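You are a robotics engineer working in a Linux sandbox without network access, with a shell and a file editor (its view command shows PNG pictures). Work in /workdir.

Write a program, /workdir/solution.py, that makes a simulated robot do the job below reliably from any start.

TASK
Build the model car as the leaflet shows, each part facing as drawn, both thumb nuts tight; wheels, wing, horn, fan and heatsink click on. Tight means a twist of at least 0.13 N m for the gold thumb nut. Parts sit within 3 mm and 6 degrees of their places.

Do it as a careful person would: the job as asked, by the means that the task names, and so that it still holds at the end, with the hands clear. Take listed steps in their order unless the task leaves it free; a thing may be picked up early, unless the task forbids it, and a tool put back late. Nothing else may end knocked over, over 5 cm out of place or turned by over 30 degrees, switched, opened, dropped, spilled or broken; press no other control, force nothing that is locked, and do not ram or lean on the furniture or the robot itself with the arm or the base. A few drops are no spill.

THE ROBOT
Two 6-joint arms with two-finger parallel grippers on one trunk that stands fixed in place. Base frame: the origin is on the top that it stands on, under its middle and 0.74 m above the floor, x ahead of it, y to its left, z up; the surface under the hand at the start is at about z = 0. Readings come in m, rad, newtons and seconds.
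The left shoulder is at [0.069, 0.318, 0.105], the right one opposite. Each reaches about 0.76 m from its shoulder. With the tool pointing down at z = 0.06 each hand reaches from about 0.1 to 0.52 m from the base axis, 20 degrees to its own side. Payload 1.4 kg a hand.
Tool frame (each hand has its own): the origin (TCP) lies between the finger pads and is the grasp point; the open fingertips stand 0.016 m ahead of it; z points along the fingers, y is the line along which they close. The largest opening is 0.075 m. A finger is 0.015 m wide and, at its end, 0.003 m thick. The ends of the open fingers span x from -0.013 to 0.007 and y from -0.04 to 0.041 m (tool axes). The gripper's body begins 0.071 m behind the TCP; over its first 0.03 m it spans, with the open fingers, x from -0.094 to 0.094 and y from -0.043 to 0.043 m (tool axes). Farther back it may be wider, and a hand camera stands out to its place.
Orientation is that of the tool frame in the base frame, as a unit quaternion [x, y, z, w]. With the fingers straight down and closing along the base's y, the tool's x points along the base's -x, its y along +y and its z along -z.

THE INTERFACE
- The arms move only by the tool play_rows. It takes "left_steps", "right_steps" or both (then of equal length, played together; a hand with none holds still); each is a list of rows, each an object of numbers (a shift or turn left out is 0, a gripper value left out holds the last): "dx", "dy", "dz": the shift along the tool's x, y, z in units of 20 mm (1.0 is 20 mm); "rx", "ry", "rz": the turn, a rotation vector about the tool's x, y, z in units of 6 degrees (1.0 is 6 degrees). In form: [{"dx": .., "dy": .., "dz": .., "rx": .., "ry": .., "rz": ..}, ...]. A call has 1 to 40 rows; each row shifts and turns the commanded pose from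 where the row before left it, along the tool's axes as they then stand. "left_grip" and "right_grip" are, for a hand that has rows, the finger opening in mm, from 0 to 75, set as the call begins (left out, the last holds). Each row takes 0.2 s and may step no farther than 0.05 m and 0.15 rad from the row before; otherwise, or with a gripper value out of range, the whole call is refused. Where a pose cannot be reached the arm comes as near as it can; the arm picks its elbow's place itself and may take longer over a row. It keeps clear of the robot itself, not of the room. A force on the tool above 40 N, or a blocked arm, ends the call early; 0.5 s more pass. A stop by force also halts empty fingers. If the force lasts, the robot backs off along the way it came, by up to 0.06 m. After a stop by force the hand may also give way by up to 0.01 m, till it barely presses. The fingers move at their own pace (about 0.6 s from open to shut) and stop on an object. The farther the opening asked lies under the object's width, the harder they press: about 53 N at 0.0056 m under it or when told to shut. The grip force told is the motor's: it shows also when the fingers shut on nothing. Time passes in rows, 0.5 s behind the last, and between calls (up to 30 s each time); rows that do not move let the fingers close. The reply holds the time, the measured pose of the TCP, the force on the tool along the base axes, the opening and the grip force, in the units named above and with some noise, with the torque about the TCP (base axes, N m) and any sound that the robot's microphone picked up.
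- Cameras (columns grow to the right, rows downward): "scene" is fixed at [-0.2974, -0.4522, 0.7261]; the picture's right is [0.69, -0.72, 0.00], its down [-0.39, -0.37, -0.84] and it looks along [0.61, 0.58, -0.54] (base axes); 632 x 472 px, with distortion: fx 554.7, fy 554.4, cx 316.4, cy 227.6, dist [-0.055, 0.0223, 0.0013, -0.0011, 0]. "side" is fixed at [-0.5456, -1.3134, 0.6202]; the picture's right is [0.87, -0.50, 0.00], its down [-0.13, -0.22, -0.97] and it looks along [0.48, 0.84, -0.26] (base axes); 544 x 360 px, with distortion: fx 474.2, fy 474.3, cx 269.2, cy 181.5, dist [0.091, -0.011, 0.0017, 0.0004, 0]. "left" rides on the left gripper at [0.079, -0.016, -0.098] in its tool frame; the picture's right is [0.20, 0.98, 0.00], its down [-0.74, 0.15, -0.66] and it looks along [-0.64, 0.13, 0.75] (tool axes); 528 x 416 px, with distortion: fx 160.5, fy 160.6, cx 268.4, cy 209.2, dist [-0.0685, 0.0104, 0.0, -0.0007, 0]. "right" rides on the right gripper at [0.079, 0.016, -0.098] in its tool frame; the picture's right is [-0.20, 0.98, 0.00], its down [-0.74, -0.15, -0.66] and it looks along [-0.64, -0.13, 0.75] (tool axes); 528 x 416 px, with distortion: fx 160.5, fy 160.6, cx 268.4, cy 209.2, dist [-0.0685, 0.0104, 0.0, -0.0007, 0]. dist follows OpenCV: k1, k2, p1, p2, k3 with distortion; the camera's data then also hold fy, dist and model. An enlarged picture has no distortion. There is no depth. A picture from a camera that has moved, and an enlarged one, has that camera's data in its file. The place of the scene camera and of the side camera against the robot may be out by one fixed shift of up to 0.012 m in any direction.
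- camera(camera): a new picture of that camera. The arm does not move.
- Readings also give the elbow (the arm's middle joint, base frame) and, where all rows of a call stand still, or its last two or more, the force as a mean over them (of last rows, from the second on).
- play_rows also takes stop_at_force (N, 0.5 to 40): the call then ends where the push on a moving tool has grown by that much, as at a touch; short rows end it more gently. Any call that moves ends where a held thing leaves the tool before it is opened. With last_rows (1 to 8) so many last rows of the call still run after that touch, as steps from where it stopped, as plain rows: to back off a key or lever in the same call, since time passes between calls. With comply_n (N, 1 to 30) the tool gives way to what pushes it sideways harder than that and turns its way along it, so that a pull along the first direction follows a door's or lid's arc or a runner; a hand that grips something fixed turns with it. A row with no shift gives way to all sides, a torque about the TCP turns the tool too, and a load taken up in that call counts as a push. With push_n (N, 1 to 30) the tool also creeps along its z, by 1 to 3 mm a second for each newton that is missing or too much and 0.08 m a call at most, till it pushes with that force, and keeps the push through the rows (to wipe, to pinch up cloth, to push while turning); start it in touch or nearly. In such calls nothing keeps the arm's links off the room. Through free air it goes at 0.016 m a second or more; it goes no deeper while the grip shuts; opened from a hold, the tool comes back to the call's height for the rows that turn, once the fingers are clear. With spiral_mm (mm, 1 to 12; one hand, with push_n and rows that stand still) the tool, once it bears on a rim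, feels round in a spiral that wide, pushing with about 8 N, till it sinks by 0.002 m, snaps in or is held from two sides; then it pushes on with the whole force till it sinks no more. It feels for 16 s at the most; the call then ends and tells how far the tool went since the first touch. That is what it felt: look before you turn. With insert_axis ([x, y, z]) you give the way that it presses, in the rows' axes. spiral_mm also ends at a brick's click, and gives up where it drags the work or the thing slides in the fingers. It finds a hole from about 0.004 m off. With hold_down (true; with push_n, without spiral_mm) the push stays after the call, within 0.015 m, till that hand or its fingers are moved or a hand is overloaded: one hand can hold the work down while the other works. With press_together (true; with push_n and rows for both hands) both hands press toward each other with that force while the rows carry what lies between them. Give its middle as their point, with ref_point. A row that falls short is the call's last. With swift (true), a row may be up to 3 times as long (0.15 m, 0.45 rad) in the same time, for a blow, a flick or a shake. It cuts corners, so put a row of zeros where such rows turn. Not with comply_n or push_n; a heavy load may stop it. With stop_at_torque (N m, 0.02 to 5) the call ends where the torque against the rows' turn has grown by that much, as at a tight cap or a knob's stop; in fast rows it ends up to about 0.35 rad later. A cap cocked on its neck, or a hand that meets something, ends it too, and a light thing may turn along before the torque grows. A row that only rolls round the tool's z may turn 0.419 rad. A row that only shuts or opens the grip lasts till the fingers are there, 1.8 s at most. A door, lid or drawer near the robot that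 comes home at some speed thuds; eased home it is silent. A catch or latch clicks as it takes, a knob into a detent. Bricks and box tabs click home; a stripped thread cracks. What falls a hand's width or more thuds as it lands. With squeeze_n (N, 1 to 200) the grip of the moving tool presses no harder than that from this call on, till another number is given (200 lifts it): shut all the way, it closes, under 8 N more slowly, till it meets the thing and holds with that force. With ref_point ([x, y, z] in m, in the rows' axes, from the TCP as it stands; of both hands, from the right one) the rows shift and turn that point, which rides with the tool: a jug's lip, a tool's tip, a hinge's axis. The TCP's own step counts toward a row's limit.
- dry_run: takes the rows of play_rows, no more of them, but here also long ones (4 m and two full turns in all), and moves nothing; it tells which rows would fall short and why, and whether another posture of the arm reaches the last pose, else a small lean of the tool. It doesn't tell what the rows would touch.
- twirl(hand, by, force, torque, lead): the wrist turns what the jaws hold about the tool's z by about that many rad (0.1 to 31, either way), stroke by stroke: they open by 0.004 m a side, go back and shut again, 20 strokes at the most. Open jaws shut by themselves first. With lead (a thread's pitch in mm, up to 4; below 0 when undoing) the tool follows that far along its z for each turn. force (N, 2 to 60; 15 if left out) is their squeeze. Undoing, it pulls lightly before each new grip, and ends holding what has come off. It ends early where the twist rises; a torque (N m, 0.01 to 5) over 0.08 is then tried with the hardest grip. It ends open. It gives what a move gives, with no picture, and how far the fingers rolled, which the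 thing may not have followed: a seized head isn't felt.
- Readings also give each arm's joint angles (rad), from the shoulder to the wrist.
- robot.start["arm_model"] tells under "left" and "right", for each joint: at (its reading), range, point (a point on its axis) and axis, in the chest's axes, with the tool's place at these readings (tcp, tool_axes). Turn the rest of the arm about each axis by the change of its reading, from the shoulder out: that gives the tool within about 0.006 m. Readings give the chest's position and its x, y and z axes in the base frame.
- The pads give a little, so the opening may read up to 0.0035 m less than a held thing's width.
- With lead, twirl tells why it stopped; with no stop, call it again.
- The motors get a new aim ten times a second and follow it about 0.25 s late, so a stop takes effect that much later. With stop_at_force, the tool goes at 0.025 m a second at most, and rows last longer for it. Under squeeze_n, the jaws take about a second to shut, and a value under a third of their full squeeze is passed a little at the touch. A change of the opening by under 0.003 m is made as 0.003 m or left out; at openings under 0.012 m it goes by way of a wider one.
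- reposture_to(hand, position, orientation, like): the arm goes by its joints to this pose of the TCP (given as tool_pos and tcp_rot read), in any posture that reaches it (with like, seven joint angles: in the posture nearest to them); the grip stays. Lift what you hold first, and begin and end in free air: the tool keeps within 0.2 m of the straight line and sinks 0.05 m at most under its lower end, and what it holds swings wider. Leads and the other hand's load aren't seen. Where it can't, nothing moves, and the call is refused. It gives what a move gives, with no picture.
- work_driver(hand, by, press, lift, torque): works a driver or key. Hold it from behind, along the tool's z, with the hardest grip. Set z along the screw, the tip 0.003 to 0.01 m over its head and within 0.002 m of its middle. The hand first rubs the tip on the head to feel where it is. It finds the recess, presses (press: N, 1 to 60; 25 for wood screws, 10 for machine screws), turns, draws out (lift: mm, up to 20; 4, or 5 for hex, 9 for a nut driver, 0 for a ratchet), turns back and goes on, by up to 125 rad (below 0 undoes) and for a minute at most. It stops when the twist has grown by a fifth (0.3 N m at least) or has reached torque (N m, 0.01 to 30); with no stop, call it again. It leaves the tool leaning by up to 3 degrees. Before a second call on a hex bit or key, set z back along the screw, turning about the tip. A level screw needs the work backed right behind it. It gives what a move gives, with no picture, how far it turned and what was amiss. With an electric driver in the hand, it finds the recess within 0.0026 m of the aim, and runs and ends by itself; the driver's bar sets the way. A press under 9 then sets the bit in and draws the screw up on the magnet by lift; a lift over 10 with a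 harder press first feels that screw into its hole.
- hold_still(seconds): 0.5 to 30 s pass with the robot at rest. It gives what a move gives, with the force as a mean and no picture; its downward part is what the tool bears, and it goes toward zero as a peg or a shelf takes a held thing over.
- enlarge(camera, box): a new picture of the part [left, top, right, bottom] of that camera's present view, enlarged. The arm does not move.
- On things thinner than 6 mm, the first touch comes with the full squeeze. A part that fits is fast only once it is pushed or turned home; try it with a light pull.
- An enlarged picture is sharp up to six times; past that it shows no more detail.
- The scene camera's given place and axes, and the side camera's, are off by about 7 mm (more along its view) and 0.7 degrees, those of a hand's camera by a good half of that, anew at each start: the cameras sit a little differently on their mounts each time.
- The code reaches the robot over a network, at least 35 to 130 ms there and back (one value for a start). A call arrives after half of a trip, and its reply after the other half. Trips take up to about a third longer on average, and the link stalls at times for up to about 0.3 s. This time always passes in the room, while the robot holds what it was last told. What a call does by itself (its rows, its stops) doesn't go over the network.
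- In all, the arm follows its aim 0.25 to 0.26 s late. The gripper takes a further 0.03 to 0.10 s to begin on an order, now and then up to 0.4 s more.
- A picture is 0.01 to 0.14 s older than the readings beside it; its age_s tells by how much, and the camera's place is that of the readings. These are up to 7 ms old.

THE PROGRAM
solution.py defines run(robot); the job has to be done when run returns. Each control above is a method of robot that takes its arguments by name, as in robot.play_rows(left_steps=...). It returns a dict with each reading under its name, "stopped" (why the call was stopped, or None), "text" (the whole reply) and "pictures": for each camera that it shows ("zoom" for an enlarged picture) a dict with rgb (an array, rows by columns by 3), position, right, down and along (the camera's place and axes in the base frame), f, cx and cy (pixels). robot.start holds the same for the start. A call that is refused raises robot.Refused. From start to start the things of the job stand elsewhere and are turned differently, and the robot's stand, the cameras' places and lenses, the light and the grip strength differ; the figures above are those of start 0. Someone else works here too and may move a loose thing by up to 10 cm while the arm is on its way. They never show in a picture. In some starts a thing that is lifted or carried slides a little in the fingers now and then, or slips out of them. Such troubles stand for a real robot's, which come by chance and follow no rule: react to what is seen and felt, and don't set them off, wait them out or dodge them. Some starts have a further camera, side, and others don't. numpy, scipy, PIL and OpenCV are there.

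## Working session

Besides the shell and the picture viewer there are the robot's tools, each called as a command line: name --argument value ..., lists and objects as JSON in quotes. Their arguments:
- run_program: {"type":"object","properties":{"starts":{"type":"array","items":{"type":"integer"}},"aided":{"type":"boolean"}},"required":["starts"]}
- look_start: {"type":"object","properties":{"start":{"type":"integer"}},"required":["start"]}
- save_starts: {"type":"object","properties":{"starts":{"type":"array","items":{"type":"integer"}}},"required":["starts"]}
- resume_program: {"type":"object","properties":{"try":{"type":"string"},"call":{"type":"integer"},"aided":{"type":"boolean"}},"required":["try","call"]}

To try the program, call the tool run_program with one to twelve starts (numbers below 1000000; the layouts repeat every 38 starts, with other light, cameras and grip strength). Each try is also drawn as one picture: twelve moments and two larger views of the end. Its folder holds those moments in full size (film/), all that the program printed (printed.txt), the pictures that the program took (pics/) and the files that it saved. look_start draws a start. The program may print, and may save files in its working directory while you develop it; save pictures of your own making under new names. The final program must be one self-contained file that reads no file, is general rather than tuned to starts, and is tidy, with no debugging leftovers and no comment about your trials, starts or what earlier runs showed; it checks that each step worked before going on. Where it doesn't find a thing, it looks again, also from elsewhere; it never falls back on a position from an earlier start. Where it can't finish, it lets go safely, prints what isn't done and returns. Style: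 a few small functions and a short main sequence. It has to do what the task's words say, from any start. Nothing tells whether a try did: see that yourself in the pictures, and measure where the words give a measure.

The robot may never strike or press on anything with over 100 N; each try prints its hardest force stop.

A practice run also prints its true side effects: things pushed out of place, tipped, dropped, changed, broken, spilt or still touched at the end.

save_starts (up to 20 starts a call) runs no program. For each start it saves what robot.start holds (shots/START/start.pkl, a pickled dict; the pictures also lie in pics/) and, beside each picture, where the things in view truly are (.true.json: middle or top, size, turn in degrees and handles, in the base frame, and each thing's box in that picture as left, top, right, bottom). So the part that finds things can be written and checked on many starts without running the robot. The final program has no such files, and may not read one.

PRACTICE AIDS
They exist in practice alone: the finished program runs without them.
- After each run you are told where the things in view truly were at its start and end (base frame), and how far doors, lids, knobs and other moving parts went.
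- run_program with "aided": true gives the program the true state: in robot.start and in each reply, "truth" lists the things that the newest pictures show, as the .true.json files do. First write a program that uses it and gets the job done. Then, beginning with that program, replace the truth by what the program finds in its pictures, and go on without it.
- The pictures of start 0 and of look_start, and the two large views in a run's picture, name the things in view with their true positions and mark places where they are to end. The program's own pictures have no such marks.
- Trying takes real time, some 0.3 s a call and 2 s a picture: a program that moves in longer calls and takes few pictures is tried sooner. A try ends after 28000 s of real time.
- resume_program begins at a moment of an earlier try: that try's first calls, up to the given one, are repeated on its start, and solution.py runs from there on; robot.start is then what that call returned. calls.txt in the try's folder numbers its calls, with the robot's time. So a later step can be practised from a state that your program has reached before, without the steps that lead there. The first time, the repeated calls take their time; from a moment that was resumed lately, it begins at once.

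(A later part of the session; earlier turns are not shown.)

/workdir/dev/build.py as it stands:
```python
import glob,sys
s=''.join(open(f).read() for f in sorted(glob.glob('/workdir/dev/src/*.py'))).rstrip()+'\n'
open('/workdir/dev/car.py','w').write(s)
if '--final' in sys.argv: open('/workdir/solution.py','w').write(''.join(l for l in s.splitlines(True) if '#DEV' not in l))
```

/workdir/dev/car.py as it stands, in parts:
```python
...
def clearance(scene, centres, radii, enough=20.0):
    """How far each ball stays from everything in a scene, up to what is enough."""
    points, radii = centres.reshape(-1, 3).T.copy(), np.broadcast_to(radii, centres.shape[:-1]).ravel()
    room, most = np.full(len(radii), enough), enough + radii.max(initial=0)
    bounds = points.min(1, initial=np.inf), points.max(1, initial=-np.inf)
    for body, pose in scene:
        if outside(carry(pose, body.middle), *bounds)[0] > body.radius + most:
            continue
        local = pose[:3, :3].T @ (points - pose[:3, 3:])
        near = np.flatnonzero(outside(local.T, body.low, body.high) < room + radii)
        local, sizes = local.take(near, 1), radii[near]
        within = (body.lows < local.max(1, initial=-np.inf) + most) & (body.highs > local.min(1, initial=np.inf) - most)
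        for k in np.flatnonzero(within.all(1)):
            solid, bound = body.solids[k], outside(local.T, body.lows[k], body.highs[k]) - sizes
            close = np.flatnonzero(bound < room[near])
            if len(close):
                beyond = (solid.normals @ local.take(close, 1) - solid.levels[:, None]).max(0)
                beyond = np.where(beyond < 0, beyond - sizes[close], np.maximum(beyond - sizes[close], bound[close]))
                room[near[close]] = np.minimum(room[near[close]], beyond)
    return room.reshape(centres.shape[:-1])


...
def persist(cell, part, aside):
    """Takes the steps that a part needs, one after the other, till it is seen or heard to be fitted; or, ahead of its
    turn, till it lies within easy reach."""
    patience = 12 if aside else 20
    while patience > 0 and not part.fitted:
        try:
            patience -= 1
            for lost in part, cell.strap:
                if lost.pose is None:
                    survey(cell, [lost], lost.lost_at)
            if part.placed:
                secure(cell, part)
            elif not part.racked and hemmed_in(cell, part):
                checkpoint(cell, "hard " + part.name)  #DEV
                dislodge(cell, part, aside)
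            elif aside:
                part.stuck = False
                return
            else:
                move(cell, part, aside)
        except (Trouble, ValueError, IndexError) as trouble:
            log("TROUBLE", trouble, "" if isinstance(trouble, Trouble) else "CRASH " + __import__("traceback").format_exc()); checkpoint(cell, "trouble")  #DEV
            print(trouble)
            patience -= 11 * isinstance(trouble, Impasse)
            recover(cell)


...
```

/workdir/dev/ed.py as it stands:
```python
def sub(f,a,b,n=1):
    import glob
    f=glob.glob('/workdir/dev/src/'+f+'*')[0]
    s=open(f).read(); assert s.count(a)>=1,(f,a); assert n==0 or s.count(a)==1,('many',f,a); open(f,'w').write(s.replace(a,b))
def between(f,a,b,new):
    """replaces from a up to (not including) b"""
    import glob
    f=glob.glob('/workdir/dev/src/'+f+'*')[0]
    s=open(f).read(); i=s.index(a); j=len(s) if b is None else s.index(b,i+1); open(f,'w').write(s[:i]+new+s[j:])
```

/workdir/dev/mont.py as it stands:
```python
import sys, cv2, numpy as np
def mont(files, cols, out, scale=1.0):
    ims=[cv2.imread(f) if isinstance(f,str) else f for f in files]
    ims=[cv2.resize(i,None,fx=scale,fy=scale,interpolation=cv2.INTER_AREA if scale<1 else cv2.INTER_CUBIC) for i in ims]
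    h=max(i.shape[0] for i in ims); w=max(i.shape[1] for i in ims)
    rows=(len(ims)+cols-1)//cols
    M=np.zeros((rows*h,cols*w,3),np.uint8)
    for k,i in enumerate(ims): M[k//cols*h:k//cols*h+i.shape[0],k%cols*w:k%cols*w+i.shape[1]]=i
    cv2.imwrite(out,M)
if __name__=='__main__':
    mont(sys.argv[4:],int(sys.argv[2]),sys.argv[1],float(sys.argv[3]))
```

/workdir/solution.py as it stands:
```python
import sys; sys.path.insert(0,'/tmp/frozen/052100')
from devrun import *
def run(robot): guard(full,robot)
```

```bash
cd /workdir/dev; cat src/50_arm.py
```

```text
# ---------------------------------------------------------------- the arms

FINGER = [(16, -1, 7, -0.2, 2.9), (-7.2, -24.5, 6, 0.3, 7.1), (-55.6, -69, 7.8, 3.9, 25.3)]  # z, x from, x to, y from, y to
PALM = box(-44, 0, 104, 118, -86, -56, "skip") + rod(-44, 0, 32, -185, -86, "skip")
WRIST_BALLS = np.array([(-65, 0, 0, 46), (0, 0, -20, 42), (-40, 0, -60, 46), (0, 0, -74, 48)])
FORE_BALLS = np.array([(0, 0, 0, 55), (-35, 0, 45, 55), (-25, 0, 100, 48), (-15, 0, 150, 45), (-8, 0, 200, 45)])
UPPER_BALLS = np.array([(0, 0, 150, 45), (0, 0, 210, 48)])
HOME = np.array([0, -0.6, 1.3, 1.15, 0, 0])
FLAWS = np.r_[25, 20, 10, rad([0.6, 1, 1.5]), 1.5, 1, 2.5, rad([0.5] * 3), rad([0.7, 0.7, 4, 0.8, 2.5]), rad([0.3, 0.2, 0.3, 0.3])]
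BASE, HAND, OFFSETS, SAGGING = slice(0, 6), slice(6, 12), slice(12, 17), slice(17, 21)
STIFFNESS = np.array([80, 80, 80, 10, 10, 10])  # N m/rad
DRAG = np.array([2, 6, 4.5, 5, 3.5, 3]) / 1000  # how far friction keeps each joint behind its command
SAG, PLAY, JITTER = rad([0.45, 0.05, 0.3, -0.4]), rad(0.12), spread(0.3, 0.3, 0.3, 0.08, 0.08, 0.08)


def fingers(opening, paint="skip"):
    rings = [np.array([(x0, y0, z), (x1, y0, z), (x1, y1, z), (x0, y1, z)]) + (0, opening / 2, 0) for z, x0, x1, y0, y1 in FINGER]
    return [Solid(a * (1, side, 1), b * (1, side, 1), paint) for a, b in zip(rings, rings[1:]) for side in (1, -1)]


def hand_balls():
    """Balls that fill the hand: x, y, z, radius, and how each follows the opening."""
    balls = []
    for z in 14.4, 10, 4, -3, -12, -23, -36, -50:
        x0, x1, y0, y1 = (np.interp(-z, -np.array(FINGER)[:, 0], np.array(FINGER)[:, k]) for k in range(1, 5))
        radius = (y1 - y0) / 2
        for x in np.linspace(x0 + radius, x1 - radius, 2 + int((x1 - x0) / (3 * radius + 3))):
            balls += [(x, side * (y0 + radius), z, radius + 0.03 * (14 - z), side / 2) for side in (1, -1)]
    balls += [(x, y, -74, 18, 0) for x in (-83, -57, -32, -7) for y in (-32, 0, 32)]
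    balls += [(-44, 0, z, 35, 0) for z in (-105, -140)] + [(83, 0, -103, 22, 0), (50, 0, -118, 19, 0), (15, 0, -118, 19, 0)]
    return np.array(balls)


HAND_BALLS = hand_balls()


def hand_at(opening, balls=HAND_BALLS):
    return balls[:, :3] + np.multiply.outer(opening, np.outer(balls[:, 4], (0, 1, 0)))


def camera_pose(data):
    pose = shift(*1000 * np.asarray(data["position"]))
    pose[:3, :3] = Rotation.from_matrix(np.c_[data["right"], data["down"], data["along"]]).as_matrix()
    return pose


LIMBS = [Body(solids) for solids in (box(0, 0, 100, 100, -40, UPPER + 50, "skip"), box(-20, 0, 130, 100, -50, FORE + 45, "skip"),
                                     box(-30, 0, 160, 90, -120, 45, "skip"), PALM + fingers(20) + box(50, 0, 110, 70, -135, -80, "skip"))]


class Arm:
    """One arm. Its readings are off, so it keeps a model of its flaws that it learns from pictures of the chassis."""

    def __init__(self, robot, name):
        self.robot, self.name, self.sign = robot, name, np.array([-1, 1, 1, 1, -1, -1] if name == "left" else [1] * 6)
        axes = 1000 * (np.array(robot.start["arm_model"][name]["point"]) + robot.start["chest position"])
        self.foot = self.base = shift(*axes[0, :2], axes[1, 2])
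        self.trim, self.holding, self.snapped, self.held, self.felt = HERE, None, False, 0.0, None
        self.q, self.slack, self.load, self.grasp, self.shunned = np.zeros(6), 0.0, None, None, []
        self.take(robot.start)
        self.command, self.opening = self.reading, self.width
        self.mount = inv(self.foot @ self.reading) @ camera_pose(robot.start["pictures"][name])
        self.lens = {key: value for key, value in robot.start["pictures"][name].items()}
        self.flaws, self.doubt, self.sightings = np.zeros(len(FLAWS)), np.diag(FLAWS ** 2), []
        self.belief = self.flaws, inv(self.doubt)
        self.balls = HAND_BALLS.copy()
        self.balls[-3:, 1] = self.mount[1, 3] * np.array([1, 0.6, 0.3])

    def take(self, reply):
        """Takes over the readings of a reply."""
        angles = (np.array(reply[self.name + "_joint angles"])[[0, 1, 3, 4, 5, 6]] - [0, 0, 0, 0, np.pi / 2, 0]) * self.sign
        self.reading = links(angles)[3]
        self.reading[:3, 3] = 1000 * np.array(reply[self.name + "_tool_pos"]) - self.foot[:3, 3]
        q = solve(self.reading)
        q = q if np.abs(q - angles).max() < 0.004 else angles
        self.slack, self.q = np.clip(self.slack - (q[0] - self.q[0]), -PLAY, PLAY), q
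        self.reply, self.width = reply, 1000 * reply[self.name + "_width"]
        for sound in re.findall(r"\b(snap|pop)\b", reply.get("text", "")):
            self.snapped = sound == "snap"

    # ---- where things truly are

    @staticmethod
    def errors(q, flaws):
        """True joint angles less their readings: fixed offsets, and the sag under the arm's weight."""
        upper, fore, wrist, tool = links(q)
        elbow, heel, hand = (norm(frame[..., :2, 3], axis=-1) for frame in (fore, wrist @ shift(z=-WRIST), tool @ shift(-44, 0, -90)))
        loads = np.stack([(hand + 0.8 * heel + 0.8 * elbow) / 1000, (hand + 0.8 * heel - 1.8 * elbow) / 500, (hand - heel) / 150,
                          np.sin(q[..., 4])], -1)
        return np.r_[0, flaws[OFFSETS]] + loads * (SAG + flaws[SAGGING]) @ np.eye(4, 6, 1)

    def frames(self, q, flaws=None):
        """The links and the tool in the world, at these readings."""
        flaws = self.flaws if flaws is None else flaws
        *frames, tool = (self.trim @ self.base @ motion(flaws[BASE]) @ frame for frame in links(q + self.errors(q, flaws)))
        return *frames, tool @ motion(flaws[HAND])

    def joints(self, tool, margin=0.01):
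        """The readings at which the tool is truly at these poses; NaN where it can't get."""
        true = solve(inv(self.trim @ self.base @ motion(self.flaws[BASE])) @ tool @ inv(motion(self.flaws[HAND])))
        q = true - self.errors(true - np.r_[0, self.flaws[OFFSETS]], self.flaws)
        return np.where(((q > LOWEST + margin) & (q < HIGHEST - margin)).all(-1, keepdims=True), q, np.nan)

    def nearest(self, tool):
        """The readings that bring the tool to a pose or, if that is just out of reach, close to it."""
        q = self.joints(tool, -0.25)
        if not np.isnan(q[0]):
            found = least_squares(lambda q: step_of(inv(tool) @ self.frames(q)[3]) * (1, 1, 1, 50, 50, 50),
                                  np.clip(q, LOWEST + 0.011, HIGHEST - 0.011), bounds=(LOWEST + 0.01, HIGHEST - 0.01), max_nfev=8)
            if norm(found.fun) < 6:
                return found.x
        raise Trouble(f"the {self.name} arm can't reach that far")

    @property
    def posture(self):
        return self.q + [self.slack, 0, 0, 0, 0, 0]

    @property
    def tool(self):
        return self.frames(self.posture)[3]

    def sensitivity(self, q):
        """How each flaw moves the camera, in the world's axes."""
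        back = inv(self.frames(q)[3])
        return np.stack([step_of(self.frames(q, self.flaws + 1e-4 * probe)[3] @ back) / 1e-4 for probe in np.eye(len(FLAWS))], -1)

    def camera_doubt(self):
        slopes, to_world = self.sensitivity(self.posture), adjoint(self.tool @ self.mount)
        return slopes @ self.doubt @ slopes.T + to_world @ JITTER @ to_world.T

    def learn(self, camera, told):
        """Adds where a picture shows the camera to be, and fits the flaws to all such pictures."""
        self.trim, to_world = HERE, adjoint(camera)
        self.sightings.append((self.posture, camera, inv(inv(told + 1e-9 * np.eye(6)) + to_world @ JITTER @ to_world.T)))
        postures, cameras, trusts = (np.array(column) for column in zip(*self.sightings))
        slopes, (believed, trust) = self.sensitivity(postures), self.belief
        for round_ in range(4):
            misses = step_of(cameras @ inv(self.frames(postures)[3] @ self.mount))
            weights = trusts / (1 + np.einsum("ni,nij,nj->n", misses, trusts, misses) / 12 * (round_ > 0))[:, None, None]
            weighted = slopes.swapaxes(1, 2) @ weights
            self.doubt = inv((weighted @ slopes).sum(0) + trust)
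            self.flaws = self.flaws + self.doubt @ (np.einsum("nij,nj->i", weighted, misses) - trust @ (self.flaws - believed))
        self.trim = camera @ inv(self.tool @ self.mount)

    def allow_for_play(self, times=1):
        """Sums up the pictures so far, and allows that the chassis has since shifted on its stand."""
        into_base = adjoint(inv(self.base))
        self.doubt[BASE, BASE] += times ** 2 * into_base @ spread(0.7, 1.2, 0, 0, 0, 0.25) @ into_base.T
        self.belief, self.sightings = (self.flaws, inv(self.doubt)), []

    def room(self, q, scene, opening, load=np.zeros((0, 3))):
        """How far each ball of the hand, of its load (points in the tool's frame) and of the arm stays from a scene."""
        upper, fore, wrist, tool = self.frames(q)
        groups = [(tool, hand_at(opening, self.balls), self.balls[:, 3]), (tool, load, np.full(load.shape[-2], 0.5))]
        groups += [(frame, balls[:, :3], balls[:, 3]) for frame, balls in ((wrist, WRIST_BALLS), (fore, FORE_BALLS), (upper, UPPER_BALLS))]
        centres = np.concatenate([carry(frame, points) for frame, points, _ in groups], -2)
        radii, held = np.concatenate([radii for _, _, radii in groups]), len(self.balls) + load.shape[-2]
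        room = clearance(scene, centres, radii)
        local = carry(inv(upper), centres[..., :held, :])
        local[..., 2] -= np.clip(local[..., 2], 0, UPPER)
        room[..., :held] = np.minimum(room[..., :held], norm(local, axis=-1) - radii[:held] - np.select([radii[:held] < 15, radii[:held] == 22], [56, 53], 44))
        return room

    def cargo(self):
        return carry(inv(self.grasp), self.load.skin) if self.load else np.zeros((0, 3))

    def bulk(self):
        """The arm where it rests while the other one works."""
        return zip(LIMBS, self.frames(HOME if self.holding is None else self.holding))

    def hand(self):
        """What the hand hides from its own camera."""
        return Body(fingers(self.width) + PALM), self.tool

    # ---- moving

    def rows(self, poses):
        steps = step_of(inv(np.r_[[self.command], poses[:-1]]) @ poses) / np.repeat([20, rad(6)], 3)
        return {self.name + "_steps": [dict(zip(("dx", "dy", "dz", "rx", "ry", "rz"), map(float, step))) for step in steps]}

    def allows(self, tool):
        """Whether the robot's own guard lets the hand come to a pose."""
        q = self.joints(tool)
        above = np.r_[q[0], HOME[1:]]
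        postures = np.r_[np.linspace(self.q, above, 9)[1:], np.linspace(above, q, 9)[1:]]
        return "last pose" not in self.robot.dry_run(**self.rows(links(postures)[3]))["text"]

    def play(self, postures, grip=None, **options):
        """Plays rows through these readings. Tells whether they all ran."""
        poses = links(np.array(postures))[3] if len(postures) else self.command[None]
        poses = np.concatenate([straight(last, pose, 48, 8.4) for last, pose in zip([self.command, *poses], poses)])
        if grip is not None:
            self.opening = options[self.name + "_grip"] = float(np.clip(grip, 0, 75))
        for chunk in np.array_split(poses, 1 + (len(poses) - 1) // 40):
            before = self.q  #DEV
            try:
                self.take(self.robot.play_rows(**self.rows(chunk), **options))
            except self.robot.Refused as refusal:
                raise Trouble(refusal) from refusal
            self.command = chunk[-1]
            note_reply(self, options, before, chunk)  #DEV
            halted = self.reply["stopped"] or "out of reach" in self.reply["text"]
            if halted:
                self.command = self.reading
            if self.load and self.width < self.held / 2:
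                part, self.load = self.load, None
                part.lose(self.tool[:3, 3])
                raise Trouble(f"the {part.name} has slipped out of the fingers")
            if halted:
                return False
        return True

    def through(self, corners):
        """Postures, a row apart, that lead by the joints from the command through these corners."""
        postures, last = [], solve(self.command)
        for corner in corners:
            samples = links(np.linspace(last, corner, 11))[3]
            far, turned = gap(samples[:-1], samples[1:])
            count = 1 + int(10 * max(far.max() / 32, turned.max() / 7.5))
            postures += [*np.linspace(last, corner, count + 1)[1:], corner]
            last = corner
        return postures

    def swing(self, corners, grip=None):
        self.trim = HERE
        if not self.play(self.through(corners)[:-1], grip):
            raise Trouble(f"the {self.name} arm was stopped on its way")
        self.restate(self.command)

    def loaded(self, q, spot, force):
        """The command at which the soft joints, held at a posture, press a spot of the tool's frame with just that force."""
        points = carry(self.frames(q + np.eye(7, 6, -1) / 1000)[3], [spot])[:, 0]
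        return np.clip(q + (points[1:] - points[0]) @ force / STIFFNESS, LOWEST + 0.01, HIGHEST - 0.01)

    def bear(self, point, force):
        return self.play(self.through([self.loaded(self.q, carry(inv(self.tool), [point])[0], force)]))

    def restate(self, command):
        """Gives a pose close by outright: rows only add to the last command, and a push or a stop shifts that."""
        pose = self.foot @ command
        try:
            self.take(self.robot.reposture_to(hand=self.name, position=list(pose[:3, 3] / 1000), like=self.reply[self.name + "_joint angles"],
                                              orientation=list(Rotation.from_matrix(pose[:3, :3]).as_quat())))
            self.command = command
        except self.robot.Refused as refusal:
            log("  REFUSED", refusal)  #DEV
            self.command = self.reading

    def line(self, goal, pace):
        tools = straight(self.tool, goal, pace, 4)
        return np.array([self.nearest(tool) if np.isnan(q[0]) else q for tool, q in zip(tools, self.joints(tools))])

    def slide(self, goal, pace=10.0, **options):
        postures = self.line(goal, pace)
        return self.play(postures + DRAG * np.clip((postures[-1] - self.q) / 0.004, -1, 1), **options)

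    def settle(self, goal, within=0.5, tries=8, free=(0, 0, 1)):
        """Nudges the command till the joints' friction has let the tool come to a pose; along one way it may be further off."""
        for _ in range(tries):
            miss = (self.tool - goal)[:3, 3]
            note_settle(self, goal)  #DEV
            if norm(miss - 0.6 * (miss @ free) * np.array(free)) < within and gap(self.tool, goal)[1] < 0.6 + within:
                return
            target = self.line(goal, 100)[-1]
            if not self.play([target + 0.7 * (solve(self.command) - target) + 0.7 * np.clip(target - self.posture, -0.02, 0.02)]):
                return

    def ease(self, goal, pace=9.0):
        """Goes to a pose by stages, so that the hand doesn't stray, nor press on if something is in its way."""
        for tool in straight(self.tool, goal, pace, 4):
            self.slide(tool, 4.5)
            if gap(self.tool, tool)[0] > 3.5: log("    ease", (self.tool - tool)[:3, 3])  #DEV
            if gap(self.tool, tool)[0] > max(13 if self.load else 9, (norm(self.reading[:2, 3]) / 177) ** 2):
                raise Trouble(f"something is in the way of the {self.name} hand")
            self.settle(tool, 1.2, 2, (0, 0, 0))

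    def grip(self, opening, **options):
        self.play([], opening, **options)

    # ---- seeing

    def picture(self, point=None, radius=None):
        """A picture from the hand; with a point, an enlarged one of the ball round it."""
        camera = self.tool @ self.mount
        if point is None:
            return Picture(self.robot.camera(camera=self.name)["pictures"][self.name], camera)
        wide = Picture(self.lens, camera)
        corners = wide.pixels(point + radius * unit(np.array(list(itertools.product((-1, 0, 1), repeat=3)))))
        zoom = np.clip((wide.size / (np.ptp(corners, axis=0) + 1)).min(), 1.1, 5)
        corner = np.clip((corners.min(0) + corners.max(0) - wide.size / zoom) / 2, 0, wide.size - wide.size / zoom)
        frame = [int(value) for value in np.r_[corner, corner + wide.size / zoom]]
        return Picture(self.robot.enlarge(camera=self.name, box=frame)["pictures"]["zoom"], camera)

    def find_fingers(self):
        """Corrects the camera's place on the hand by where it sees the open fingers."""
        picture, body = self.picture(carry(self.tool, [(0, 0, -4)])[0], 42), Body(fingers(self.width, "black"))
        backdrop = (Body(box(0, 0, 2000, 2000, 200, 210, "table")), self.tool)
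        guesses = [fit(picture, body, self.tool @ shift(*offset), spread(5, 5, 5, 0.03, 0.03, 0.03), [backdrop], (4, 2))[0]
                   for offset in np.r_[5 * np.eye(3), -5 * np.eye(3)]]
        pose, _, share = max((fit(picture, body, guess, spread(2, 2, 2, 0.2, 0.2, 0.2), [backdrop], (1, 1)) for guess in guesses),
                             key=lambda result: result[2])
        log("fingers", self.name, share, step_of(inv(self.tool) @ pose) * DEG); show("fingers", picture, body, pose, [backdrop])  #DEV
        if share > 0.4:
            self.mount = inv(pose) @ picture.pose
        return share > 0.4
```

```bash
cd /workdir/dev; python3 - <<'E'
from ed import *
sub('10','centres.reshape(-1, 3).T.copy()','centres.reshape(-1, 3).T.astype(float, "C")')
sub('90','(Trouble, ValueError, IndexError)','(Trouble, ValueError, IndexError, ArithmeticError)')
E
python3 build.py; cd ..; N=200 dev/at 049_start231 60 330 | grep -n -i -B12 -A3 "FITTED speed" | cut -c1-170; grep -n "INSPECT speed\|FITTED\|INSPECT fan" runs/049_start231/log.txt | head -12 | cut -c1-150
```

```text
43-[315] in hand 0.64 [0.41 -0.11 -0.24 -0.1 -0.34 0.21]
44-[318] slid? 0.54 0.54 [0.01 0.06 -0.18 0.06 0.19 -0.06]
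45-[318] in hand 0.54 [0.01 0.06 -0.16 0.06 0.14 -0.07]
46-[320] slid? 0.52 0.53 [-0.11 0.03 0.14 0.06 0.02 0.04]
47-[320] in hand 0.52 [0.01 0.1 -0.07 -0.03 0.11 0.17]
48-[321] aligned [0.27 -0.3 9.42 -0.1 -0.02 0.05]
49-[322] entering [0.11 -0.44 5.24 -0.15 0.08 0.09]
50-[324] bore 5 moved [0.21 -0.14 -1.9 ] 0.08 F [-0.2, -0.6, 4.3]
51-[326] slid? 0.56 0.56 [-0.07 -0.06 0.09 -0.05 -0.29 -0.16]
52-[326] in hand 0.56 [-0.09 -0.06 0.1 -0.05 -0.2 -0.15]
53-[326] pushed [0.49 0. -0. 0.04 -0.08 0.36]
54-[330] INSPECT speed controller [0.49 0.49 0.49 0.49] 0.5 [0.3 -0.21 0.26 -0.52 -0.16 0.16]
55:[330] FITTED speed controller
56-[330] plan motor right total 3.57 seat way [0. 0. 38.] width 36.0 tilt 0.0 skew 0.0 cost 3.57
152:[250 t307 c58] FITTED servo
171:[295 t356 c60] FITTED receiver
192:[330 t400 c67]   INSPECT speed controller [0.49 0.49 0.49 0.49] 0.5 [ 0.3  -0.21  0.26 -0.52 -0.16  0.16]
193:[330 t400 c67] FITTED speed controller
216:[362 t439 c75] FITTED motor
235:[411 t483 c78] FITTED battery
258:[461 t537 c81] FITTED fan
295:[546 t630 c86] FITTED horn
319:[588 t672 c89] FITTED heatsink
340:[631 t718 c94] FITTED bumper
359:[671 t757 c98] FITTED strap
443:[1082 t1217 c111] FITTED thumb nut
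```

```bash
cd /workdir; N=70 W=170 dev/at 049_start228 1215 1420
```

```text
[1223] at [0.23 -0.5 -3.18]
[1225] NOTE right None ['heard: snap'] F [0.4, -1.9, 0.1]
[1225] pinched 42.5 [1.82 -1.38 -4.23] 52.8
[1229] FITTED wheel
[1229] plan wheel right total 7.18 seat way [0. 0. 38.] width 25.0 tilt 90.0 skew 0.0 cost 7.18
[1235] look wheel [0.75 0.73] [0.9 3.04 -2.37 -0.09 -0.02 0.02] at [64.87 -357.21 32.49 -35.25 -84.98 35.14]
[1238] look wheel [0.78 0.78] [0.26 0.2 0.3 0.23 0.07 -0.12] at [64.57 -356.89 32.53 -35. -84.84 35.18]
[1244] gripped 24.3 of 25.0 opening 49.0 [-0.06 -0.2 -0.09]
[1245] NOTE right stopped in row 4 (right hand): the held thing left the tool F [-0.7, -0.1, 0.8]
[1245] TROUBLE the wheel has slipped out of the fingers 
[1300] peek -1.0 left [-224.92 -117.07 56.83] wheel 0.1 [-34.3 -119.67 -0.41 0.09 -0.32 4.17]
[1303] peek 1.0 left [-245.91 206.89 64.34] wheel 0.12 [-32.66 171.03 0.33 -0.03 -0.03 10.06]
[1348] peek -1.0 left [-270.35 -216.53 74.94] wheel 0.12 [-22.7 -143.67 0.13 -0.03 0.13 -3.84]
[1351] peek 1.0 left [-234.56 252.48 60.81] wheel 0.14 [-19.02 174.53 0.3 0.18 -0.51 -2.17]
[1389] dislodge wheel inf inf None
[1389] TROUBLE the hands can't get at the wheel 
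[1402] peek -1.0 left [-253.29 -85.57 68.52] wheel 0.14 [-30.46 -115.76 0.19 -0.35 0.08 2.04]
[1405] peek 1.0 left [-185.5 300.07 60.49] wheel 0.16 [-11.73 181.32 0.09 0.18 -0.23 -1.25]
```

```bash
cd /workdir; ls runs/049_start231/film | head -20; ls runs/049_start231 | grep -v "^ck" | head; ls runs/049_start231 | wc -l; cat dev/src/45_dev.py; N=60 W=150 X="suspect\|\] view \|sight \|direct \|CMP\|in hand\|look \|slid\|rack" dev/at 049_start231 411 470
```

```text
00_0s.png
01_44s.png
02_124s.png
03_203s.png
04_316s.png
05_492s.png
06_751s.png
07_931s.png
08_1144s.png
09_1419s.png
10_1947s.png
11_2233s.png
calls.txt
film
film.png
log.txt
pics
printed.txt
solution.py
trace.pkl
v001_fingers.jpg
v001_fingers.pkl
711
import time, os, pickle  #DEV
np.set_printoptions(precision=2, suppress=True, linewidth=220)  #DEV
DEG, DEVS = np.array([1, 1, 1, 57.296, 57.296, 57.296]), dict(n=0, t=0, calls=0, file=None, save=True)  #DEV
def log(*a):  #DEV
    if DEVS["file"] is None: DEVS["file"] = open("log.txt", "w") if "runs" in os.getcwd() else __import__("sys").stdout  #DEV
    __import__("builtins").print(f"[{DEVS['calls']} t{DEVS['t']:.0f} c{time.process_time():.0f}]", *[round(float(x), 2) if isinstance(x, (float, np.floating)) else x for x in a], file=DEVS["file"], flush=True)  #DEV
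def show(tag, picture, body=None, pose=None, others=(), more=()):  #DEV
    if not DEVS["save"]: return  #DEV
    im = (255 * (picture.rgb[..., ::-1] / 255.) ** .75).astype(np.uint8).copy()  #DEV
    for (b, p, ot), col in zip(([(body, pose, others)] if body else []) + list(more), [(0, 255, 0), (255, 0, 255), (0, 255, 255)] * 9):  #DEV
        o = Outline(picture, b, p, ot, 4)  #DEV
        for u in o.pixels: im[int(round(u[1])), int(round(u[0]))] = col  #DEV
    DEVS["n"] += 1; name = f"v{DEVS['n']:03d}_{tag}".replace(" ", "_"); cv2.putText(im, name, (3, 12), 0, .42, (0, 255, 255), 1); cv2.imwrite(name + ".jpg", im, [1, 92])  #DEV
    pickle.dump(dict(png=cv2.imencode(".png", picture.rgb)[1], pose=picture.pose, lens=picture.lens, focal=picture.focal, centre=picture.centre, at=pose, extra=[(k if k else b, q) for b, q in others for k in [{id(TABLE): 'TABLE', id(CHASSIS): 'CHASSIS', id(RACKS): 'RACKS', id(ROD_RACK): 'ROD_RACK', id(ROOM): 'ROOM'}.get(id(b), getattr(b, 'name', None))]]), open(name + ".pkl", "wb"))  #DEV
def note_reply(arm, options, before=None, chunk=None):  #DEV
    if DEVS['save'] and before is not None: pickle.dump(dict(call=DEVS['calls'], arm=arm.name, before=before, cmd=solve(chunk), q=arm.q, options=options, load=arm.load and arm.load.name, force=arm.reply[arm.name + '_contact_force'], stopped=arm.reply['stopped']), open('trace.pkl', 'ab'))  #DEV
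    r = arm.reply; DEVS["t"] = r["time_s"]  #DEV
    odd = [l for l in r["text"].split("\n") if l and not l.startswith(("left_", "right_", "time_s", "chest", "left joints", "right joints", "stops so far"))]  #DEV
    if odd or r["stopped"]: log("  NOTE", arm.name, r["stopped"], odd, "F", r[arm.name + "_contact_force"])  #DEV
def note_settle(arm, goal):  #DEV
    if DEVS.get("settle"): log("    settle", (arm.tool - goal)[:3, 3], gap(arm.tool, goal)[1])  #DEV
def checkpoint(cell, tag):  #DEV
    if DEVS["save"]: pickle.dump(cell, open(f"ck{DEVS['calls']:04d}_{tag}.pkl".replace(" ", "_"), "wb"))  #DEV
[411] INSPECT battery [0.56 0.56 0.57 0.56] 0.74 [-0.13 0.28 0.3 0.08 0.33 -0.12]
[411] FITTED battery
[411] plan fan left total 6.52 seat way [0. 0. 38.] width 28.0 tilt 36.0 skew 0.0 cost 6.52
[431] gripped 26.5 of 28.0 opening 52.0 [0.55 -0.47 -0.17]
[448] aligned [0.3 0.13 5.42 -0.03 0.01 -0.08]
[449] entering [0.13 0.02 2.84 -0.11 0. -0.07]
[451] bore 5 moved [0.16 0.23 -3.8 ] 0.37 F [-1.2, 0.0, 2.2]
[453] pushed [0.43 0.69 0.46 -0.21 -0.17 -0.39]
[454] bore 7 moved [-0.06 0.9 -2.29] 0.48 F [-0.7, 1.4, 7.0]
[455] bore 13 moved [-1.01 2.16 -4.65] 0.84 F [1.0, 0.4, 12.5]
[456] NOTE left None ['heard: snap'] F [-0.9, 0.0, 14.1]
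[456] bore 17 moved [-1.82 2.89 -6.37] 1.14 F [-0.9, 0.0, 14.1]
[461] FITTED fan
[461] plan horn left total 11.7 [-190.55 198.82] way [0. 0. 38.] width 16.0 tilt 24.0 skew 0.0 cost 5.76
```

View /workdir/runs/049_start231/film.png

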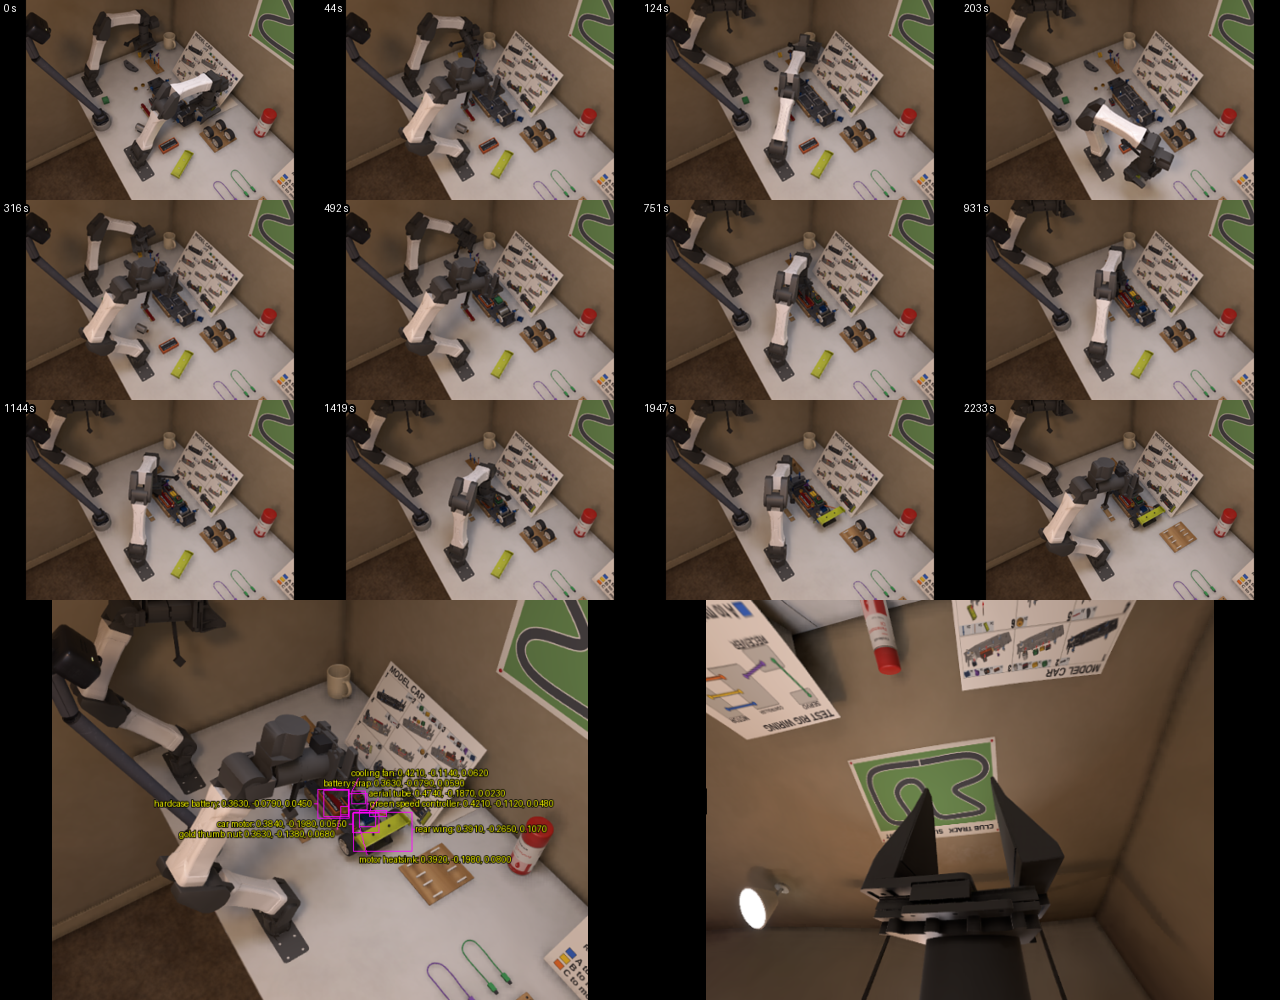

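```bash
cd /workdir; N=75 W=190 X="suspect\|\] view \|sight \|direct \|CMP\|in hand\|look \|slid\|rack" dev/at 049_start231 671 1100 | cut -c1-175
```

```text
[671] INSPECT strap [0.7 0.7 0.7 0.7] 0.68 [-0.31 -0.99 0.49 0.43 -1.01 0.16]
[671] FITTED strap
[671] plan thumb nut right total 4.77 seat way [0. 0. 38.] width 22.0 tilt 0.0 skew 0.0 cost 4.77
[687] gripped 20.7 of 22.0 opening 46.0 [-0.09 1.18 -0.27]
[705] aligned [0.4 -0.01 12.34 0.27 0.06 0.02]
[706] entering [0.31 -0.31 9.73 0.16 0.09 0.06]
[708] bore 5 moved [-0.35 -0.17 -1. ] 0.07 F [-0.2, 1.5, 5.9]
[710] pushed [-0.07 -0.71 4.7 0.12 -0.53 0.01]
[714] INSPECT thumb nut [0.47 0.47 0.47] 0.66 [0.4 -0.78 3.43 0.02 -0.33 0.16]
[723] INSPECT thumb nut [0.4 0.41 0.41] 0.59 [1.01 -0.51 2.94 -0.22 -0.57 0.33]
[725] stroke 0 False [0.06] 20.7
[733] INSPECT thumb nut [0.44 0.44 0.44] 0.62 [0.7 -0.47 2.61 -0.53 -0.3 -0.07]
[735] stroke 1 False [-0.02] 20.7
[742] INSPECT thumb nut [0.39 0.36 0.39] 0.57 [0.69 -0.42 2.18 -0.35 -0.24 -0.2 ]
[744] stroke 2 False [0.04] 21.1
[752] INSPECT thumb nut [0.4 0.39 0.36] 0.57 [1.12 -0.53 1.05 -0.14 -0.53 0.11]
[754] stroke 3 False [0.07] 20.7
[760] INSPECT thumb nut [0.4 0.39 0.38] 0.55 [1.22 -0.81 0.47 -0.92 -0.93 0.25]
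[762] stroke 4 False [0.05] 20.7
[770] INSPECT thumb nut [0.39 0.38 0.38] 0.54 [1.57 -0.84 -0.47 -0.69 -1.04 0.45]
[808] stroke 5 True [0.05 0.08 0.04 0.08 0.07 0.07 0.06 0.05 0.03 0. 0.05 0.08 0.05 0.02 0.11 0.06 0.03 0.08 0.05 0.06 0.03 0.05 0.11 0.12 0.06 0.07 0.05 0.06 0.08 0.08 0.05 0
[816] INSPECT thumb nut [0.37 0.34 0.33] 0.52 [2. -0.93 -1.54 -1.62 -1.31 0.36]
[854] stroke 6 True [0.06 0.01 0.11 0.13 0.08 0.04 0.07 0.06 0.05 0.07 0.05 0.04 0.05 0.1 0.02 0.05 0.08 0.07 0.1 0.02 0.05 -0.01 0.07 0. 0.09 0.06 0.05 0.05 0.05 0.02 0.05 0.
[862] INSPECT thumb nut [0.43 0.44 0.43] 0.63 [0.91 -0.61 -0.56 -0.07 -0.49 -0.36]
[864] stroke 7 True [0.1] 18.7
[872] INSPECT thumb nut [0.39 0.37 0.39] 0.56 [0.93 -0.76 -1.32 -0.16 -0.18 -0.11]
[910] stroke 8 True [0.09 0.07 0.06 0.06 0.08 0.05 0.05 0.08 0.09 0.07 0.1 0.05 0.05 0.1 0.08 0.08 -0.01 0.08 0.08 -0.02 0.03 0.08 0.11 0.06 0.07 0.07 0.05 0.11 0.07 0.05 0.05
[918] INSPECT thumb nut [0.42 0.43 0.45] 0.63 [0.49 -0.17 -0.67 0.11 -0.34 -0.49]
[920] stroke 9 True [0.04] 18.3
[927] INSPECT thumb nut [0.35 0.35 0.34] 0.52 [1.23 -0.25 -1.71 -0.64 -0.86 -0.3 ]
[965] stroke 10 True [0.06 0.05 0.04 0.06 0.06 0.07 0.06 0.03 0.08 0.09 0.08 0.06 0.08 0.09 0.03 0.05 0.06 0.05 0.07 0.03 0.05 0.03 0.1 0.04 0.03 0.1 0.05 0.04 0.08 0.06 0.12 
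[973] INSPECT thumb nut [0.35 0.34 0.33] 0.52 [1.33 -0.4 -2.26 -0.7 -0.94 -0.31]
[988] stroke 11 True [0.05 0.11 0.04 0.07 0.09 0.05 0.07 0.08 0.01 0.06 0.04 0.02 0.03 0.01] 20.7
[996] INSPECT thumb nut [0.43 0.44 0.43] 0.62 [0.73 -0.17 -1.5 0.27 -0.71 -0.41]
[998] stroke 12 True [0.07] 18.7
[1006] INSPECT thumb nut [0.43 0.41 0.43] 0.6 [1.06 -0.48 -2.16 -0.6 -1.05 -0.57]
[1008] stroke 13 True [0.06] 17.9
[1016] INSPECT thumb nut [0.43 0.42 0.42] 0.61 [1.23 -0.26 -2.37 -0.5 -1.11 -0.9 ]
[1018] stroke 14 True [0.07] 18.3
[1026] INSPECT thumb nut [0.45 0.45 0.43] 0.62 [0.42 -0.61 -1.34 -0.21 -1.17 -0.27]
[1028] stroke 15 True [-0.28] 20.3
[1036] INSPECT thumb nut [0.42 0.42 0.43] 0.61 [0.29 -0.11 -0.88 -0.12 -1.35 -0.53]
[1038] stroke 16 True [0.07] 17.9
[1044] INSPECT thumb nut [0.35 0.34 0.35] 0.51 [1.2 -0.49 -2.32 -0.52 -0.9 0.21]
[1057] stroke 17 True [0.1 0.1 0.09 0.08 0.06 0.06 0.08 0.07 0.09 0.11 0.06 0.04] 20.7
[1065] INSPECT thumb nut [0.45 0.43 0.43] 0.62 [0.84 -0.42 -2.04 -1.59 -1.3 0.44]
[1076] stroke 18 True [0.07 0.09 0.08 0.1 0.1 0.13 0.1 0.24 0.29 0.35] 20.3
[1082] FITTED thumb nut
[1082] plan thumb nut right total 3.45 seat way [0. 0. 38.] width 22.0 tilt 0.0 skew 0.0 cost 3.45
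```

```bash
cd /workdir/runs/049_start231; ls v*.jpg | sed 's/.jpg//' | awk 'NR>95' | tr '\n' ' ' | sed 's/_thumb_nut/_n/g' | cut -c1-3000; cd /workdir; for s in 228 229 230 232 233 234 235 236 239; do echo $s $(grep "  stroke [0-9]* [TF]" runs/049_start$s/log.txt | awk '{printf "%s%s ", substr($6,1,1), ($6=="True"? NF-7:"")}'); done
```

```text
v096_wide v097_wide v098_wide v099_purple_horn_0.56 v100_look_servo v101_look_servo v102_hand_servo v103_look_servo v104_look_servo v105_hand_servo v106_hand_servo v107_hand_servo v108_hand_servo v109_seated_servo v110_look_receiver v111_look_receiver v112_hand_receiver v113_hand_receiver v114_hand_receiver v115_hand_receiver v116_seated_receiver v117_look_speed_controller v118_look_speed_controller v119_hand_speed_controller v120_hand_speed_controller v121_hand_speed_controller v122_hand_speed_controller v123_seated_speed_controller v124_look_motor v125_look_motor v126_hand_motor v127_hand_motor v128_hand_motor v129_hand_motor v130_seated_motor v131_look_battery v132_look_battery v133_hand_battery v134_hand_battery v135_hand_battery v136_hand_battery v137_seated_battery v138_look_fan v139_look_fan v140_hand_fan v141_hand_fan v142_hand_fan v143_hand_fan v144_look_horn v145_look_horn v146_hand_horn v147_look_horn v148_look_horn v149_hand_horn v150_hand_horn v151_hand_horn v152_hand_horn v153_hand_horn v154_hand_horn v155_hand_horn v156_look_heatsink v157_look_heatsink v158_hand_heatsink v159_hand_heatsink v160_hand_heatsink v161_hand_heatsink v162_look_bumper v163_look_bumper v164_hand_bumper v165_hand_bumper v166_hand_bumper v167_hand_bumper v168_seated_bumper v169_look_strap v170_look_strap v171_hand_strap v172_hand_strap v173_hand_strap v174_hand_strap v175_seated_strap v176_look_n v177_look_n v178_hand_n v179_hand_n v180_hand_n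 v181_hand_n v182_seated_n v183_seated_n v184_seated_n v185_seated_n v186_seated_n v187_seated_n v188_seated_n v189_seated_n v190_seated_n v191_seated_n v192_seated_n v193_seated_n v194_seated_n v195_seated_n v196_seated_n v197_seated_n v198_seated_n v199_seated_n v200_seated_n v201_seated_n v202_look_n v203_look_n v204_hand_n v205_hand_n v206_hand_n v207_hand_n v208_seated_n v209_seated_n v210_seated_n v211_seated_n v212_seated_n v213_seated_n v214_seated_n v215_seated_n v216_seated_n v217_seated_n v218_seated_n v219_seated_n v220_look_wing v221_look_wing v222_hand_wing v223_hand_wing v224_hand_wing v225_hand_wing v226_seated_wing v227_look_aerial v228_look_aerial v229_hand_aerial v230_hand_aerial v231_hand_aerial v232_hand_aerial v233_hand_aerial v234_hand_aerial v235_hand_aerial v236_hand_aerial v237_hand_aerial v238_hand_aerial v239_hand_aerial v240_sight v241_hand_aerial v242_hand_aerial v243_hand_aerial v244_hand_aerial v245_hand_aerial v246_hand_aerial v247_sight v248_hand_aerial v249_hand_aerial v250_hand_aerial v251_hand_aerial v252_hand_aerial v253_hand_aerial v254_look_body_post v255_look_body_post v256_look_body_post v257_look_body_post v258_hand_body_post v259_hand_body_post v260_hand_body_post v261_hand_body_post v262_hand_body_post v263_hand_body_post v264_hand_body_post v265_seated_body_post v266_look_body_post v267_look_body_post v268_hand_body_post v269_hand_body_post v270_hand_body_post v271_hand_body_post v272_hand_body_post v273_hand_body_post v274_hand_body_post v275_seated_body_post v276_look_wheel
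228 F F F F F F F F F T33 F F F F F F F F F T28
229 F F F F F F F F F T36 F F F F F F F F T36 T37 F T3
230 F F F F F F F F T36 T36 F F F F F F F F F T36 T5
232 F F F F F F F F T36 T30 F F F F F F F F T36 T35
233 F F F F F F F T38 F T29 F F F F F F F F F T28
234 F F F F F F F F T36 T37 F F F F F F F F T36 T37 T6
235 F F F F F F F F F T30 F F F F F F F F T37 T36 T4
236 F F F F F F F F F F F F F T4 F F F F F F F F F T27
239 F F F F F F F T36 T36 T30 F F F F F F F F F T32
```

```bash
cd /workdir/runs/049_start231; python3 ../../dev/mont.py /tmp/a.png 3 0.8 v143*.jpg v175*.jpg v201*.jpg v219*.jpg v231*.jpg v240*.jpg v247*.jpg v253*.jpg v265*.jpg; cd /workdir; N=90 W=150 X="suspect\|\] view \|direct \|CMP\|look \|slid\|rack\|sight" dev/at 049_start231 1400 1565 | grep -v "in hand"
```

```text
[1418] gripped 3.5 of 4.4 opening 28.4 [0.04 0.3 -1.19]
[1437] bore 3 moved [-0.56 0.08 -0.39] 0.15 F [-0.2, 0.0, 2.4]
[1439] felt [5.34 2.82 17.61] further 3.68 ray [0.71 -0.55 -0.44]
[1457] aligned [-0.36 -0.65 18.22 -0.16 0.07 0.04]
[1458] entering [0.19 -0.03 15.03 -0.05 -0. 0.15]
[1460] bore 5 moved [0.09 0.36 -10.31] 0.92 F [5.0, -6.0, 2.1]
[1462] pushed [3.09 0.54 2.05 -0.04 0.23 0.27]
[1463] bore 7 moved [-0.37 0.89 -5.29] 0.69 F [1.0, -2.0, 5.0]
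[1464] bore 10 moved [-1.17 1.04 -7.5 ] 1.25 F [0.0, 1.0, 8.3]
[1467] pushed [2.63 0.37 -2.31 -0.1 0.95 0.59]
[1468] NOTE left None ['the left tool went since the first touch: [0.0008, 0.003, -0.0014]'] F [-1.3, 0.3, 10.6]
[1468] crept 5 {'spiral_mm': 3} moved [0.64 4.09 -2.55] F [-1.3, 0.3, 10.6]
[1470] pushed [9.45 -0.67 -2.39 -2.25 -5.52 -0.97]
[1485] bore 3 moved [-4.57 5.53 -14.59] 2.84 F [3.6, -5.5, 2.1]
[1487] PUSHED? 0.37 [-0.06 2.48 0.43 -0.14 0.01 0.34]
[1487] felt [-10.64 4.32 -2.77] further -40.03 ray [0.7 -0.54 -0.47]
[1503] bore 3 moved [-3.81 5.35 -14.22] 2.68 F [-3.7, 4.3, -0.6]
[1505] felt [-7.73 -3.21 -3.4 ] further -43.08 ray [0.7 -0.55 -0.45]
[1521] aligned [0.01 -0.62 17.17 -0.04 0.09 -0.05]
[1522] entering [-0.59 -0.33 14.76 0.03 0.26 -0.04]
[1524] bore 5 moved [-6.26 6.92 -16.78] 3.48 F [0.6, 0.2, 2.9]
[1526] PUSHED? 0.38 [-1.45 1.48 0.29 -0.09 -0.11 -0.13]
[1526] pushed [-12.83 -1.05 -2.64 -0.53 3.38 -0.23]
[1540] bore 3 moved [-3.03 4.23 -11.44] 2.0 F [0.8, -1.3, 1.8]
[1542] felt [-6.85 3.46 -2.41] further -44.9 ray [0.71 -0.57 -0.41]
[1560] bore 3 moved [-5.64 5.65 -12.81] 2.9 F [-4.0, 6.1, -0.9]
[1562] CRASH Traceback (most recent call last):
[1562] GIVEUP aerial
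[1564] crept 3 {} moved [1.46 -1.8 -1.53] F [1.7, -1.8, 1.2]
```

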